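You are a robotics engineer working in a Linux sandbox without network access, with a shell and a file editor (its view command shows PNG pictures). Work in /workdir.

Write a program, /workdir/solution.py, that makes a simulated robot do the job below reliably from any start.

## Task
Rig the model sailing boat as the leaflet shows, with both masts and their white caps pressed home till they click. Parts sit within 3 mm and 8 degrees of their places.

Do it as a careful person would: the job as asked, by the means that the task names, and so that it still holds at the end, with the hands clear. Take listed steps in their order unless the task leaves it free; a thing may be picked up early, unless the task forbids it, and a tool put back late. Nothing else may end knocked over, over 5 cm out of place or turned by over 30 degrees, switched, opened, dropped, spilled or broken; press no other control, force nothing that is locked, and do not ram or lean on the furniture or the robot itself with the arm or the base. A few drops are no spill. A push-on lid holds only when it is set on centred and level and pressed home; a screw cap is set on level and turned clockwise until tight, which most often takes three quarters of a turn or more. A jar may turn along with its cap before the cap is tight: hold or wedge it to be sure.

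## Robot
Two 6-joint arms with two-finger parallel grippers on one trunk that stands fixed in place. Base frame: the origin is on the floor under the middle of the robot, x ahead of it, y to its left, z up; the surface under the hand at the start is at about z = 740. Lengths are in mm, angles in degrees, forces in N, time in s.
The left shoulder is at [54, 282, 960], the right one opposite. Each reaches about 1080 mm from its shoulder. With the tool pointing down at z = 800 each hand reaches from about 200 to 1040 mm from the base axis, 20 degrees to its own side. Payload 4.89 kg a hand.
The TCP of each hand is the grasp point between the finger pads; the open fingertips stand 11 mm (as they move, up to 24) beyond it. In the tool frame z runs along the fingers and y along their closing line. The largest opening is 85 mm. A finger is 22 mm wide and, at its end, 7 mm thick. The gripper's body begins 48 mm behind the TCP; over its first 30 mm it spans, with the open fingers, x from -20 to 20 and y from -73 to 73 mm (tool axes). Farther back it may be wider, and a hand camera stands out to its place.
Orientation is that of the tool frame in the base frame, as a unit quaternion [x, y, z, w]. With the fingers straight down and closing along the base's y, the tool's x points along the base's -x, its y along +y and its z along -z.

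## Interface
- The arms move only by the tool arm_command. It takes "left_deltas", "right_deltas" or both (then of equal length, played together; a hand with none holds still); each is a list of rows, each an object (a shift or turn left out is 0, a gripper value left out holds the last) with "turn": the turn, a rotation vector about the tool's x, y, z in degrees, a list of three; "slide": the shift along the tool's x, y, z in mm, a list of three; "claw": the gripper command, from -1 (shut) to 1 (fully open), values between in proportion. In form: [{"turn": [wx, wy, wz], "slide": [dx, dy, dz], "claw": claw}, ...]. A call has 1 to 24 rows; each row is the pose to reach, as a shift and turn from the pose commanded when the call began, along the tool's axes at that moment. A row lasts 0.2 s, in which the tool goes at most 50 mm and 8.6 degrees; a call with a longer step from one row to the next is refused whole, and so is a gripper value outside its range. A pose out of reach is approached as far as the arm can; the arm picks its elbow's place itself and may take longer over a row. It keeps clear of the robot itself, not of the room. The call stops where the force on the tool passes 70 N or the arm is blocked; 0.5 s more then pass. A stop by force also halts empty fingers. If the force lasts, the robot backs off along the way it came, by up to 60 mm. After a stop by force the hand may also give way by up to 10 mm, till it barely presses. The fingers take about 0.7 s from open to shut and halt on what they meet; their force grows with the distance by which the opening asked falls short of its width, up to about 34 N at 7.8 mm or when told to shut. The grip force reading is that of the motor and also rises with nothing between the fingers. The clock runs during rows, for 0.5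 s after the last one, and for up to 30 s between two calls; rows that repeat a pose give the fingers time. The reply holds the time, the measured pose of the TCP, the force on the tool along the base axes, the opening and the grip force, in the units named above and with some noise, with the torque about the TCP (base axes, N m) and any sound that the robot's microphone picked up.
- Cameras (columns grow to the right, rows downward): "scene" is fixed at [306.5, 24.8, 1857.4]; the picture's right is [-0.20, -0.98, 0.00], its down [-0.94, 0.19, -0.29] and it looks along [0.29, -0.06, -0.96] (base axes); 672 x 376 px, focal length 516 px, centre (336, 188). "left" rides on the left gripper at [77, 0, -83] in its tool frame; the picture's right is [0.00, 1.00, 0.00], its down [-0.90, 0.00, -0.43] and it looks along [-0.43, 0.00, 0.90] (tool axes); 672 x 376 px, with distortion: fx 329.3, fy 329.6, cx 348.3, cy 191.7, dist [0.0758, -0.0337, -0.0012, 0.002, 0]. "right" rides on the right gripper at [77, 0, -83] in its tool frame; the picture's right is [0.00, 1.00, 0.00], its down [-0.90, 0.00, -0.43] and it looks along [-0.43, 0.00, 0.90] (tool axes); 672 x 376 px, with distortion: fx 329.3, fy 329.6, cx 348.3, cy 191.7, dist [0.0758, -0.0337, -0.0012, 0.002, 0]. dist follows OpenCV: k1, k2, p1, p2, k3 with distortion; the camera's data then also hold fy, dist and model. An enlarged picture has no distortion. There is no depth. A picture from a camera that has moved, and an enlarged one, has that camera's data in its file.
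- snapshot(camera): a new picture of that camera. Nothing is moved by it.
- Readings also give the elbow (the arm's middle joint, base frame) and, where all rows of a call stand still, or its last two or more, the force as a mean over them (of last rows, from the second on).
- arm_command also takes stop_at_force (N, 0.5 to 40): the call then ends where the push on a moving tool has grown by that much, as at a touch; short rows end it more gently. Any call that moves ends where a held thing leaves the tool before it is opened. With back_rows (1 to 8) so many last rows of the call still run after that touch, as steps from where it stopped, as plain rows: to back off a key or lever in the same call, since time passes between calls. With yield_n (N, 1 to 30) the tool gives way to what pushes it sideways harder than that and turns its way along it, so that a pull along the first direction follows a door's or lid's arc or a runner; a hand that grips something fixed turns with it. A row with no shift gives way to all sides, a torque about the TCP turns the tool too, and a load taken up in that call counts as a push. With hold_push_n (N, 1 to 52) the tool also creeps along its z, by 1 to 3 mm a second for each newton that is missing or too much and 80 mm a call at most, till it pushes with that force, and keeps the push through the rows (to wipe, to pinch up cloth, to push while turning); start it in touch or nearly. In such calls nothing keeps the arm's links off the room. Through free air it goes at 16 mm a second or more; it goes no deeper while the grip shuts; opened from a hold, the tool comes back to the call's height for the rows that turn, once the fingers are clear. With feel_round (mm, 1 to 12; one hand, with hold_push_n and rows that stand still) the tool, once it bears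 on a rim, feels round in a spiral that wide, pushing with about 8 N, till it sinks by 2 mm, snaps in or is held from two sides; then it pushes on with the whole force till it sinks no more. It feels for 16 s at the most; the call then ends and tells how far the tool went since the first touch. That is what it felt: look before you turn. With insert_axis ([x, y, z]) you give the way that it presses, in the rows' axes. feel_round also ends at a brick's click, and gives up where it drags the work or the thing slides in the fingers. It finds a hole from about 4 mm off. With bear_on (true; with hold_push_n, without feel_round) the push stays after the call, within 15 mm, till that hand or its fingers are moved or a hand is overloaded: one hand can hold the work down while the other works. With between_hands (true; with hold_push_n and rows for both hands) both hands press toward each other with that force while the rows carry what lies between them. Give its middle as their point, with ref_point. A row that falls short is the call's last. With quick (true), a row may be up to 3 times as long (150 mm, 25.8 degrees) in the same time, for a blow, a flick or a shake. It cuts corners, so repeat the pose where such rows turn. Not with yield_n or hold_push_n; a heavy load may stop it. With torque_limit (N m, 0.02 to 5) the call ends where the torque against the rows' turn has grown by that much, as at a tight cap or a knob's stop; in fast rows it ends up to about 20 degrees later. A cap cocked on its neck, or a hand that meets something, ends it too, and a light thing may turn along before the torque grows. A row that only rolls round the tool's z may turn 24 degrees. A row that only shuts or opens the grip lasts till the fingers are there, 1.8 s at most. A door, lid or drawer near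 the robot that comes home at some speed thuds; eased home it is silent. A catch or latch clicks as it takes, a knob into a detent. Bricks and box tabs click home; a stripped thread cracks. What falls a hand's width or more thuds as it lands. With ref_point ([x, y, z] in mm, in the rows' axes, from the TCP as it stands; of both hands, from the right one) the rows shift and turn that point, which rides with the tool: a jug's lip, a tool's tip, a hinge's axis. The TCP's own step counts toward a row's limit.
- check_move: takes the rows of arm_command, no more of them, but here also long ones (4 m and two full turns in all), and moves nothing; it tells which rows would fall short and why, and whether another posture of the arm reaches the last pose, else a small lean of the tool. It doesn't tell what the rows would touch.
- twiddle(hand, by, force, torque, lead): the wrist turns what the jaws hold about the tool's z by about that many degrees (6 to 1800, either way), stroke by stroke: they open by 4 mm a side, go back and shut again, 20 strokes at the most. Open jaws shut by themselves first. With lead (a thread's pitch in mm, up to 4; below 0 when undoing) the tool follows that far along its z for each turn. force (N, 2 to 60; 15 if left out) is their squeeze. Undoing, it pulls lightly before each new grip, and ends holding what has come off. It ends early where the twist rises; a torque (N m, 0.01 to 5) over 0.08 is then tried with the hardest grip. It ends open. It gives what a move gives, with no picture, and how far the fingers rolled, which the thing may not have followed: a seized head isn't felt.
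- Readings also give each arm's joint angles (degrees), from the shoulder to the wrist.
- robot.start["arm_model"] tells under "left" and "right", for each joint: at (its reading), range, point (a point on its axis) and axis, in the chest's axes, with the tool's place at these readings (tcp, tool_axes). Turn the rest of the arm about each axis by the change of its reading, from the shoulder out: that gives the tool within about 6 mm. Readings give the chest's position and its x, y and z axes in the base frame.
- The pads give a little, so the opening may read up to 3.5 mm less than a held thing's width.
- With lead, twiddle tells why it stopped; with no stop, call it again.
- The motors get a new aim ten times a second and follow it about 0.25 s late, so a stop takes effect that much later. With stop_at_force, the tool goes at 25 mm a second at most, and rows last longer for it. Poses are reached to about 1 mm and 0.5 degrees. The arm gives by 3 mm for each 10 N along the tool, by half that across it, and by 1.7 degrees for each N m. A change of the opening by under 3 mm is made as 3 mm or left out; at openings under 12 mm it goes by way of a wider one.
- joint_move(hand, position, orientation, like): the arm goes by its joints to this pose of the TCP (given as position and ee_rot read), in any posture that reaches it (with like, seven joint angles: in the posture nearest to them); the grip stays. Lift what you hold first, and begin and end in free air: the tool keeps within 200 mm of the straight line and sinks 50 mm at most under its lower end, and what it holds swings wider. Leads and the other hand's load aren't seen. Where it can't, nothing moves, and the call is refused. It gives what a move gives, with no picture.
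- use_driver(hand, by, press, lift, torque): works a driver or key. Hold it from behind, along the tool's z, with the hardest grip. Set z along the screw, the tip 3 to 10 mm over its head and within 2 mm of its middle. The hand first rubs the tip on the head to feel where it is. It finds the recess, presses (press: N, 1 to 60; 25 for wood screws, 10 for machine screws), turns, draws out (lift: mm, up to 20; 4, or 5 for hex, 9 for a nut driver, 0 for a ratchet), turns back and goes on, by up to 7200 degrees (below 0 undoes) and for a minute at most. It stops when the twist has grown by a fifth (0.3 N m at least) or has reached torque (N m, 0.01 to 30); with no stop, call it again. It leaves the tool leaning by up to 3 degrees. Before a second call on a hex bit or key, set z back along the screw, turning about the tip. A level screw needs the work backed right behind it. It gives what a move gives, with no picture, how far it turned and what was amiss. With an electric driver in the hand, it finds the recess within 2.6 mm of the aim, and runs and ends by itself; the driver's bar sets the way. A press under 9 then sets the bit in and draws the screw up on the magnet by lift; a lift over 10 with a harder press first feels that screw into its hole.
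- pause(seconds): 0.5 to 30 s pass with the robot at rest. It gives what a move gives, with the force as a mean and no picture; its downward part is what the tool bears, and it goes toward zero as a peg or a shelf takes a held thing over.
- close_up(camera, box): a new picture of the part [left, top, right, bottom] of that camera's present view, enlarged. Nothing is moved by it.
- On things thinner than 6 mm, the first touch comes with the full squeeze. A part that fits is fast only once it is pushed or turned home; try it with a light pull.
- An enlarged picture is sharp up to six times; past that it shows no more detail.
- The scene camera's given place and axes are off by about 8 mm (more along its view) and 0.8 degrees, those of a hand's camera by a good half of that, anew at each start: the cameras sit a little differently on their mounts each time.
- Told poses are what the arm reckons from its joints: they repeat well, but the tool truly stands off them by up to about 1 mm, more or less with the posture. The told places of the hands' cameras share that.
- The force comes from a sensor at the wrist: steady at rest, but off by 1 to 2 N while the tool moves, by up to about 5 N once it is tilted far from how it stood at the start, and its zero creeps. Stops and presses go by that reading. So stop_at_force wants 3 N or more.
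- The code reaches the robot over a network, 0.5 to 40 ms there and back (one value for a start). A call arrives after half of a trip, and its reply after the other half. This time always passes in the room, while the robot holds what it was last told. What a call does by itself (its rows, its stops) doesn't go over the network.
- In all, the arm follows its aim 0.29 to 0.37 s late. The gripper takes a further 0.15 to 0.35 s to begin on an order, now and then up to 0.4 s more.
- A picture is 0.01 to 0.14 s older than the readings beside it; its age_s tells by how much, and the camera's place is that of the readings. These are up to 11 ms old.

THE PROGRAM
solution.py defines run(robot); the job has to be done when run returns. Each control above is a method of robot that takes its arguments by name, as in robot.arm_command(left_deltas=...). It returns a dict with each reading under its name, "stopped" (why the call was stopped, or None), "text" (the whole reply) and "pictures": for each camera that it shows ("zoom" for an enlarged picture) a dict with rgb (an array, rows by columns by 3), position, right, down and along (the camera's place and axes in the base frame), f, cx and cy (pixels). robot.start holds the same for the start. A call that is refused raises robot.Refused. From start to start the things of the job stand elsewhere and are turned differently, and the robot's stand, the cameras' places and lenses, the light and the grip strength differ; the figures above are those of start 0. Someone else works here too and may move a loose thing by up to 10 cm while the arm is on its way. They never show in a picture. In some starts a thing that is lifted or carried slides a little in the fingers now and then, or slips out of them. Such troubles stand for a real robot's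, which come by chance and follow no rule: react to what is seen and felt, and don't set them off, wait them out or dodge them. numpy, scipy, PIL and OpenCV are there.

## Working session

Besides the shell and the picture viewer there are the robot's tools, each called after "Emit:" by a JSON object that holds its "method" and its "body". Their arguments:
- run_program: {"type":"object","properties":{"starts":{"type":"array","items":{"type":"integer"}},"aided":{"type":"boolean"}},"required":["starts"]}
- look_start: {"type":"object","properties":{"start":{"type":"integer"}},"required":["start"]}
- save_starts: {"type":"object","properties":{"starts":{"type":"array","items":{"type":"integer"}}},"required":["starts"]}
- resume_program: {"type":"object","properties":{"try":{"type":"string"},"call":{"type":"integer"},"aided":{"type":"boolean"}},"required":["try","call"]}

Start 0 reads:
time_s: 0.0
left_position: [695.8, 258.3, 1038.0]
left_ee_rot: [0.0, 1.0, 0.0, 0.001]
left_contact_force: [0.0, 0.0, 0.0]
left_ft_torque: [0.0, 0.0, 0.0]
left_opening: 85.3
left_finger_force: 0.0
left_joint angles: [2.5, 21.7, 0.0, 79.3, 101.1, 90.0, 2.5]
left_elbow: [216.9, 405.9, 1354.9]
right_position: [558.5, -293.4, 1096.0]
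right_ee_rot: [-0.001, 1.0, 0.0, 0.0]
right_contact_force: [0.0, 0.0, 0.0]
right_ft_torque: [0.0, 0.0, 0.0]
right_opening: 85.3
right_finger_force: 0.1
right_joint angles: [-0.8, 1.0, 0.0, 95.9, 96.9, 90.0, -0.9]
right_elbow: [67.9, -413.0, 1385.0]
chest position: [0.1, 0.1, 959.9]
chest axes: [[1.0, 0.0, 0.0], [0.0, 1.0, 0.0], [0.0, 0.0, 1.0]]
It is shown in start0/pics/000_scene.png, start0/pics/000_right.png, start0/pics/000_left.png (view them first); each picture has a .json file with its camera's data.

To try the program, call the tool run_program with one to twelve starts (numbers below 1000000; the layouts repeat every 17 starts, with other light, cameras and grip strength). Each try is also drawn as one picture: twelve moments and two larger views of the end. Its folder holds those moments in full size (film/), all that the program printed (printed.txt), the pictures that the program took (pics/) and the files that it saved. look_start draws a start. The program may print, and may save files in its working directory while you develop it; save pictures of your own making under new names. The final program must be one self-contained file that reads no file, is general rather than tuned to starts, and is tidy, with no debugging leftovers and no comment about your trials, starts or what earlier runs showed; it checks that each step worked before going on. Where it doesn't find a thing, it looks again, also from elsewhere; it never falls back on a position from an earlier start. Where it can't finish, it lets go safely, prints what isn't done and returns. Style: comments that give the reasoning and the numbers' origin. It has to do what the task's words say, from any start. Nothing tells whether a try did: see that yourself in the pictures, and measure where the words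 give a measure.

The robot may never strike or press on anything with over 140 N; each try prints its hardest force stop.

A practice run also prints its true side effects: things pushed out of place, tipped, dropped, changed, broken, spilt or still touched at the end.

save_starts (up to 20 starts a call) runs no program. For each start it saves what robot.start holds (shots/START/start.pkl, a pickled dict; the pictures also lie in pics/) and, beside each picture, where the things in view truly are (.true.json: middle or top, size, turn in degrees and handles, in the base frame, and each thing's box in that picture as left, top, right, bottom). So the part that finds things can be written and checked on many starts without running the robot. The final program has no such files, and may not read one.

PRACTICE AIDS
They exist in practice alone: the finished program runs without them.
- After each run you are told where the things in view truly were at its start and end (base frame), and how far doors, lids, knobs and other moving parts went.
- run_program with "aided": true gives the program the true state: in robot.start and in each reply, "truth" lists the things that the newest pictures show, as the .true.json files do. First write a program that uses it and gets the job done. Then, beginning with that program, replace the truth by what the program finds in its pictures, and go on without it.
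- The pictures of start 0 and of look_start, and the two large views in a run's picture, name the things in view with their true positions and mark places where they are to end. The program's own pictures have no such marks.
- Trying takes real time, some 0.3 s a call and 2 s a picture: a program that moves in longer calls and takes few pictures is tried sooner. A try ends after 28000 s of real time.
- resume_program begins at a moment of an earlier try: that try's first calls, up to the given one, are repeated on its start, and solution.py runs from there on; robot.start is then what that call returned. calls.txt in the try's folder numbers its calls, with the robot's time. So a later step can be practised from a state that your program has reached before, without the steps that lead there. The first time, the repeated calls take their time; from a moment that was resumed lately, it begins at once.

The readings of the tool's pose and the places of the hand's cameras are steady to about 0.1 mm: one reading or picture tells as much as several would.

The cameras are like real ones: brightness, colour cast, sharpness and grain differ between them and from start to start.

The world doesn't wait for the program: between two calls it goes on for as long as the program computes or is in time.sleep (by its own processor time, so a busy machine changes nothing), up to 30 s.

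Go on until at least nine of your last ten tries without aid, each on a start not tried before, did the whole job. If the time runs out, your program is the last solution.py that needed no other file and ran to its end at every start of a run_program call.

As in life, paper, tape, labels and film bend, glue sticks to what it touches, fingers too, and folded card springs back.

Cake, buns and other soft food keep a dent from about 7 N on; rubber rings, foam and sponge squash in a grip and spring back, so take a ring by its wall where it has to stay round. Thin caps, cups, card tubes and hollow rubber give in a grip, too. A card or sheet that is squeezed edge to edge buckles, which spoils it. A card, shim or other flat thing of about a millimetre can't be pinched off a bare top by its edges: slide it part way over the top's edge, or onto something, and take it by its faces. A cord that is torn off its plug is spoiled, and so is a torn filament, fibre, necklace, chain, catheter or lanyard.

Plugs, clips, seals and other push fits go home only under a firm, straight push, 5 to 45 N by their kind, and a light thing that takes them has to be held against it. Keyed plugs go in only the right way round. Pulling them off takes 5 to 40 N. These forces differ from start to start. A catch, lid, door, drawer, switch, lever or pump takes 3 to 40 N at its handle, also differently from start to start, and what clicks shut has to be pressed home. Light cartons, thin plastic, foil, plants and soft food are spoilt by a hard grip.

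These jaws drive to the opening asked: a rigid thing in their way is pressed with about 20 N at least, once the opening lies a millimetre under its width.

```bash
cd /workdir; ls -laR . | head -50; cat start0/pics/*.json
```

```text
.:
total 16
drwxr-xr-x  4 agent agent 4096 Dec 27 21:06 .
drwxr-xr-x 22 root  root  4096 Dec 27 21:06 ..
drwxr-xr-x  2 agent agent 4096 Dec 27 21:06 pics
drwxr-xr-x  3 agent agent 4096 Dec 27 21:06 start0

./pics:
total 8
drwxr-xr-x 2 agent agent 4096 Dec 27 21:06 .
drwxr-xr-x 4 agent agent 4096 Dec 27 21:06 ..

./start0:
total 12
drwxr-xr-x 3 agent agent 4096 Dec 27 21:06 .
drwxr-xr-x 4 agent agent 4096 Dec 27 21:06 ..
drwxr-xr-x 2 agent agent 4096 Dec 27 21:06 pics

./start0/pics:
total 1184
drwxr-xr-x 2 agent agent   4096 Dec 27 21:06 .
drwxr-xr-x 3 agent agent   4096 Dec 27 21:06 ..
-rw-r--r-- 1 agent agent    270 Jan  1  1970 000_left.json
-rw-r--r-- 1 agent agent 337598 Jan  1  1970 000_left.png
-rw-r--r-- 1 agent agent    273 Jan  1  1970 000_right.json
-rw-r--r-- 1 agent agent 406625 Jan  1  1970 000_right.png
-rw-r--r-- 1 agent agent    195 Jan  1  1970 000_scene.json
-rw-r--r-- 1 agent agent 439384 Jan  1  1970 000_scene.png
{"position": [617.5, 259.1, 1121.3], "right": [0.004, 1.0, -0.0005], "down": [0.9018, -0.0033, 0.432], "along": [0.432, -0.0022, -0.9018], "f": 329.3, "cx": 348.3, "cy": 191.7, "fy": 329.6, "dist": [0.0758, -0.0337, -0.0012, 0.002, 0], "model": "radial", "age_s": 0.025}{"position": [481.7, -292.8, 1179.3], "right": [0.0024, 1.0, -0.0009], "down": [0.9024, -0.0018, 0.4309], "along": [0.4309, -0.0019, -0.9024], "f": 329.3, "cx": 348.3, "cy": 191.7, "fy": 329.6, "dist": [0.0758, -0.0337, -0.0012, 0.002, 0], "model": "radial", "age_s": 0.03}{"position": [306.5, 24.8, 1857.4], "right": [-0.203, -0.9792, 0.0], "down":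 [-0.9364, 0.1941, -0.2924], "along": [0.2863, -0.0593, -0.9563], "f": 516.5, "cx": 336.0, "cy": 188.0, "age_s": 0.091}
```

View /workdir/start0/pics/000_scene.png

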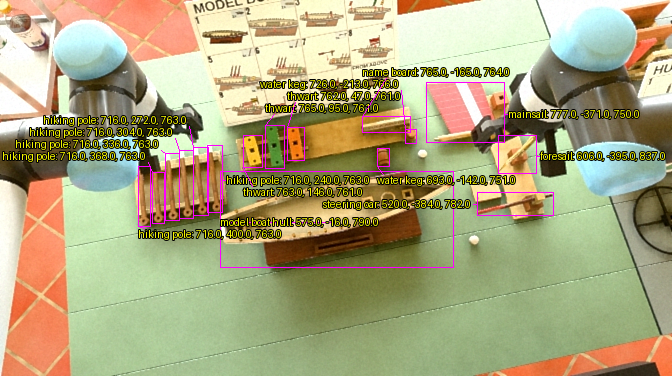

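View /workdir/start0/pics/000_right.png

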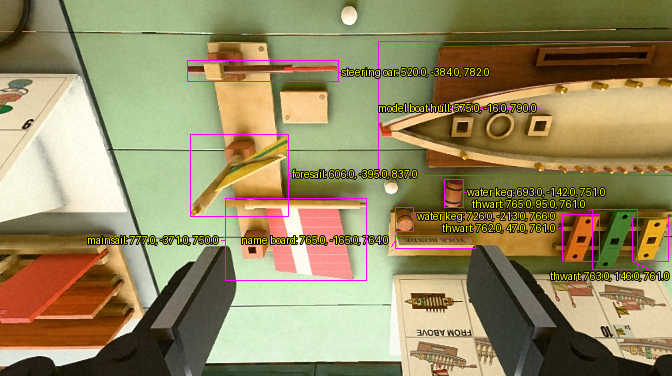

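View /workdir/start0/pics/000_left.png

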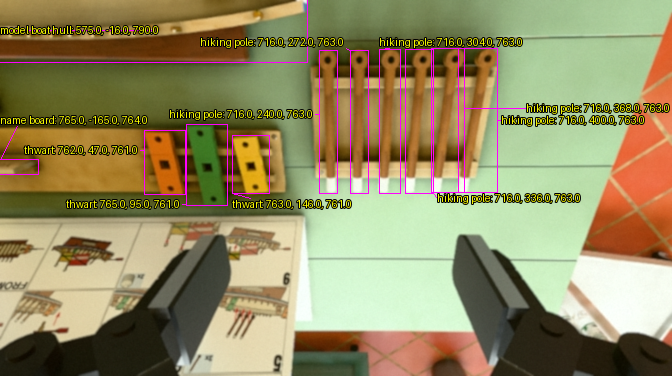

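Emit:
{"method": "save_starts", "body": {"starts": [0,1,2,3,4,5,6,7,8,9,10,11,12,13,14,15,16]}}

```text
shots/0: start.pkl, pics/000_scene.true.json, pics/000_right.true.json, pics/000_left.true.json
shots/1: start.pkl, pics/000_scene.true.json, pics/000_right.true.json, pics/000_left.true.json
shots/2: start.pkl, pics/000_scene.true.json, pics/000_right.true.json, pics/000_left.true.json
shots/3: start.pkl, pics/000_scene.true.json, pics/000_right.true.json, pics/000_left.true.json
shots/4: start.pkl, pics/000_scene.true.json, pics/000_right.true.json, pics/000_left.true.json
shots/5: start.pkl, pics/000_scene.true.json, pics/000_right.true.json, pics/000_left.true.json
shots/6: start.pkl, pics/000_scene.true.json, pics/000_right.true.json, pics/000_left.true.json
shots/7: start.pkl, pics/000_scene.true.json, pics/000_right.true.json, pics/000_left.true.json
shots/8: start.pkl, pics/000_scene.true.json, pics/000_right.true.json, pics/000_left.true.json
shots/9: start.pkl, pics/000_scene.true.json, pics/000_right.true.json, pics/000_left.true.json
shots/10: start.pkl, pics/000_scene.true.json, pics/000_right.true.json, pics/000_left.true.json
shots/11: start.pkl, pics/000_scene.true.json, pics/000_right.true.json, pics/000_left.true.json
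shots/12: start.pkl, pics/000_scene.true.json, pics/000_right.true.json, pics/000_left.true.json
shots/13: start.pkl, pics/000_scene.true.json, pics/000_right.true.json, pics/000_left.true.json
shots/14: start.pkl, pics/000_scene.true.json, pics/000_right.true.json, pics/000_left.true.json
shots/15: start.pkl, pics/000_scene.true.json, pics/000_right.true.json, pics/000_left.true.json
shots/16: start.pkl, pics/000_scene.true.json, pics/000_right.true.json, pics/000_left.true.json
```

Emit:
{"method": "look_start", "body": {"start": 1}}

```text
time_s: 0.0
left_position: [574.0, 276.5, 1012.3]
left_ee_rot: [0.0, 1.0, 0.0, 0.0]
left_contact_force: [0.0, 0.0, 0.0]
left_ft_torque: [0.0, 0.0, 0.0]
left_opening: 85.3
left_finger_force: 0.2
left_joint angles: [1.1, 6.2, 0.0, 102.9, 109.1, 90.0, 1.0]
left_elbow: [106.0, 412.2, 1383.1]
right_position: [576.7, -319.9, 1077.3]
right_ee_rot: [0.0, 1.0, 0.001, 0.001]
right_contact_force: [0.0, 0.0, 0.0]
right_ft_torque: [0.0, 0.0, 0.0]
right_opening: 85.3
right_finger_force: 0.1
right_joint angles: [-3.8, 3.0, 0.0, 96.6, 99.7, 89.9, -3.8]
right_elbow: [82.2, -413.9, 1384.1]
chest position: [-0.2, -0.0, 960.0]
chest axes: [[1.0, -0.0002, 0.0], [0.0002, 1.0, 0.0], [0.0, 0.0, 1.0]]
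pictures: runs/002_start1/pics/000_scene.png, runs/002_start1/pics/000_right.png, runs/002_start1/pics/000_left.png
```

```bash
cd /workdir; nproc; free -g; python3 -V; pip list 2>/dev/null; ls -R shots | head -30
```

```text
2
               total        used        free      shared  buff/cache   available
Mem:               3           0           3           0           0           3
Swap:              0           0           0
Python 3.13.15
shots:
0
1
10
11
12
13
14
15
16
2
3
4
5
6
7
8
9

shots/0:
pics
start.pkl

shots/0/pics:
000_left.json
000_left.png
000_left.true.json
000_right.json
000_right.png
000_right.true.json
```

```bash
cd /workdir; cat shots/0/pics/000_scene.true.json; echo; python3 -c "
import pickle
d=pickle.load(open('shots/0/start.pkl','rb'))
for k,v in d.items():
    if k=='pictures':
        for c,p in v.items(): print(c,{a:(b if a!='rgb' else b.shape) for a,b in p.items()})
    else: print(k,v)
import numpy,scipy,cv2,PIL; print(numpy.__version__,scipy.__version__,cv2.__version__,PIL.__version__)
"
```

```text
{"time_s": 0.0, "things": [{"name": "model boat hull", "centre": [575.0, -16.0, 790.0], "size": [484.0, 150.0, 101.0], "yaw": -90.0, "tilt": 0, "foot_top_z": [740.0, 841.0], "box": [220, 171, 453, 267]}, {"name": "hiking pole", "centre": [716.0, 400.0, 763.0], "size": [18.0, 157.0, 11.0], "yaw": -90.0, "tilt": 0, "foot_top_z": [758.0, 769.0], "box": [138, 166, 150, 226]}, {"name": "hiking pole", "centre": [716.0, 368.0, 763.0], "size": [18.0, 157.0, 11.0], "yaw": -90.0, "tilt": 0, "foot_top_z": [758.0, 769.0], "box": [152, 172, 164, 223]}, {"name": "hiking pole", "centre": [716.0, 336.0, 763.0], "size": [18.0, 157.0, 11.0], "yaw": -90.0, "tilt": 0, "foot_top_z": [758.0, 769.0], "box": [165, 153, 179, 220]}, {"name": "hiking pole", "centre":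 [716.0, 304.0, 763.0], "size": [18.0, 157.0, 11.0], "yaw": -90.0, "tilt": 0, "foot_top_z": [758.0, 769.0], "box": [179, 150, 193, 218]}, {"name": "hiking pole", "centre": [716.0, 272.0, 763.0], "size": [18.0, 157.0, 11.0], "yaw": -90.0, "tilt": 0, "foot_top_z": [758.0, 769.0], "box": [193, 147, 208, 215]}, {"name": "hiking pole", "centre": [716.0, 240.0, 763.0], "size": [18.0, 157.0, 11.0], "yaw": -90.0, "tilt": 0, "foot_top_z": [758.0, 769.0], "box": [207, 145, 222, 212]}, {"name": "thwart", "centre": [763.0, 146.0, 761.0], "size": [26.0, 69.0, 7.0], "yaw": -85.0, "tilt": 0, "foot_top_z": [758.0, 765.0], "box": [243, 135, 262, 167]}, {"name": "thwart", "centre": [765.0, 95.0, 761.0], "size": [26.0, 99.0, 7.0], "yaw": -90.0, "tilt": 0, "foot_top_z": [758.0, 765.0], "box": [265, 125, 284, 168]}, {"name": "thwart", "centre": [762.0, 47.0, 761.0], "size": [26.0, 77.0, 7.0], "yaw": -91.0, "tilt": 0, "foot_top_z": [758.0, 765.0], "box": [287, 127, 304, 160]}, {"name": "water keg", "centre": [693.0, -142.0, 751.0], "size": [22.0, 22.0, 36.0], "yaw": 88.0, "tilt": 89, "foot_top_z": [738.0, 764.0], "box": [377, 148, 389, 166]}, {"name": "water keg", "centre": [726.0, -213.0, 766.0], "size": [22.0, 22.0, 36.0], "yaw": 154.0, "tilt": 0, "foot_top_z": [748.0, 784.0], "box": [405, 129, 416, 143]}, {"name": "name board", "centre": [765.0, -165.0, 764.0], "size": [110.0, 6.0, 32.0], "yaw": -90.0, "tilt": 0, "foot_top_z": [748.0, 780.0], "box": [362, 116, 410, 132]}, {"name": "steering oar", "centre": [520.0, -384.0, 782.0], "size": [157.0, 16.0, 64.0], "yaw": -90.0, "tilt": 2, "foot_top_z": [748.0, 817.0], "box": [477, 192, 553, 215]}, {"name": "mainsail", "centre": [777.0, -371.0, 750.0], "size": [134.0, 85.0, 204.0], "yaw": 179.0, "tilt": 92, "foot_top_z": [678.0, 823.0], "box": [426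, 82, 504, 142]}, {"name": "foresail", "centre": [606.0, -395.0, 837.0], "size": [91.0, 60.0, 174.0], "yaw": -90.0, "tilt": 2, "foot_top_z": [748.0, 926.0], "box": [498, 135, 536, 173]}]}
stopped None
text time_s: 0.0
left_position: [695.8, 258.3, 1038.0]
left_ee_rot: [0.0, 1.0, 0.0, 0.001]
left_contact_force: [0.0, 0.0, 0.0]
left_ft_torque: [0.0, 0.0, 0.0]
left_opening: 85.3
left_finger_force: 0.0
left_joint angles: [2.5, 21.7, 0.0, 79.3, 101.1, 90.0, 2.5]
left_elbow: [216.9, 405.9, 1354.9]
right_position: [558.5, -293.4, 1096.0]
right_ee_rot: [-0.001, 1.0, 0.0, 0.0]
right_contact_force: [0.0, 0.0, 0.0]
right_ft_torque: [0.0, 0.0, 0.0]
right_opening: 85.3
right_finger_force: 0.1
right_joint angles: [-0.8, 1.0, 0.0, 95.9, 96.9, 90.0, -0.9]
right_elbow: [67.9, -413.0, 1385.0]
chest position: [0.1, 0.1, 959.9]
chest axes: [[1.0, 0.0, 0.0], [0.0, 1.0, 0.0], [0.0, 0.0, 1.0]]
time_s 0.0
left_position [695.8, 258.3, 1038.0]
left_ee_rot [0.0, 1.0, 0.0, 0.001]
left_contact_force [0.0, 0.0, 0.0]
left_ft_torque [0.0, 0.0, 0.0]
left_opening 85.3
left_finger_force 0.0
left_joint angles [2.5, 21.7, 0.0, 79.3, 101.1, 90.0, 2.5]
left_elbow [216.9, 405.9, 1354.9]
right_position [558.5, -293.4, 1096.0]
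right_ee_rot [-0.001, 1.0, 0.0, 0.0]
right_contact_force [0.0, 0.0, 0.0]
right_ft_torque [0.0, 0.0, 0.0]
right_opening 85.3
right_finger_force 0.1
right_joint angles [-0.8, 1.0, 0.0, 95.9, 96.9, 90.0, -0.9]
right_elbow [67.9, -413.0, 1385.0]
chest position [0.1, 0.1, 959.9]
chest axes [[1.0, 0.0, 0.0], [0.0, 1.0, 0.0], [0.0, 0.0, 1.0]]
scene {'position': array([ 306.5,   24.8, 1857.4]), 'right': array([-0.203 , -0.9792,  0.    ]), 'down': array([-0.9364,  0.1941, -0.2924]), 'along': array([ 0.2863, -0.0593, -0.9563]), 'f': 516.5, 'cx': 336.0, 'cy': 188.0, 'age_s': 0.091, 'rgb': (376, 672, 3)}
right {'position': array([ 481.7, -292.8, 1179.3]), 'right': array([ 2.4e-03,  1.0e+00, -9.0e-04]), 'down': array([ 0.9024, -0.0018,  0.4309]), 'along': array([ 0.4309, -0.0019, -0.9024]), 'f': 329.3, 'cx': 348.3, 'cy': 191.7, 'fy': 329.6, 'dist': array([ 0.0758, -0.0337, -0.0012,  0.002 ,  0.    ]), 'model': 'radial', 'age_s': 0.03, 'rgb': (376, 672, 3)}
left {'position': array([ 617.5,  259.1, 1121.3]), 'right': array([ 4.e-03,  1.e+00, -5.e-04]), 'down': array([ 0.9018, -0.0033,  0.432 ]), 'along': array([ 0.432 , -0.0022, -0.9018]), 'f': 329.3, 'cx': 348.3, 'cy': 191.7, 'fy': 329.6, 'dist': array([ 0.0758, -0.0337, -0.0012,  0.002 ,  0.    ]), 'model': 'radial', 'age_s': 0.025, 'rgb': (376, 672, 3)}
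arm_model {'left': {'at': [2.48, 21.7, 0.0, 79.33, 101.11, 89.99, 2.45], 'range': [[-170.0, 170.0], [-95.0, 112.0], [0.0, 0.0], [2.0, 164.0], [-66.0, 273.0], [-170.0, 170.0], [-175.0, 175.0]], 'point': [[60.0, 420.0, 0.0], [54.0, 282.1, 0.0], [54.0, 282.1, 0.0], [216.7, 406.2, 394.9], [601.1, 389.5, 319.9], [595.6, 262.7, 319.9], [695.7, 258.3, 220.0]], 'axis': [[0.0, 0.0, -1.0], [0.0433, 0.9991, 0.0], [0.0, 0.0, 0.0], [0.0433, 0.9991, 0.0], [-0.0433, -0.9991, 0.0], [0.9991, -0.0433, 0.0013], [-0.0013, 0.0002, 1.0]], 'slides': [False, False, False, False, False, False, False], 'tcp': [695.8, 258.3, 77.9], 'tool_axes': [[-1.0, 0.0006, -0.0013], [0.0006, 1.0, -0.0002], [0.0013, -0.0002, -1.0]]}, 'right': {'at': [-0.82, 1.01, 0.0, 95.87, 96.89, 90.04, -0.87], 'range': [[-170.0, 170.0], [-95.0, 112.0], [0.0, 0.0], [2.0, 164.0], [-66.0, 273.0], [-170.0, 170.0], [-175.0, 175.0]], 'point': [[60.0, -420.0, 0.0], [62.0, -282.0, 0.0], [62.0, -282.0, 0.0], [67.6, -413.1, 424.9], [456.7, -418.7, 378.0], [458.5, -291.7, 378.0], [558.6, -293.2, 278.0]], 'axis': [[0.0, 0.0, 1.0], [0.0144, 0.9999, 0.0], [0.0, 0.0, 0.0], [0.0144, 0.9999, 0.0], [-0.0144, -0.9999, 0.0], [-0.9999, 0.0144, -0.0003], [0.0002, -0.0006, -1.0]], 'slides': [False, False, False, False, False, False, False], 'tcp': [558.6, -293.3, 136.0], 'tool_axes': [[-1.0, -0.0009, -0.0002], [-0.0009, 1.0, -0.0006], [0.0002, -0.0006, -1.0]]}}
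2.3.5 1.16.1 4.12.0 12.3.0
```

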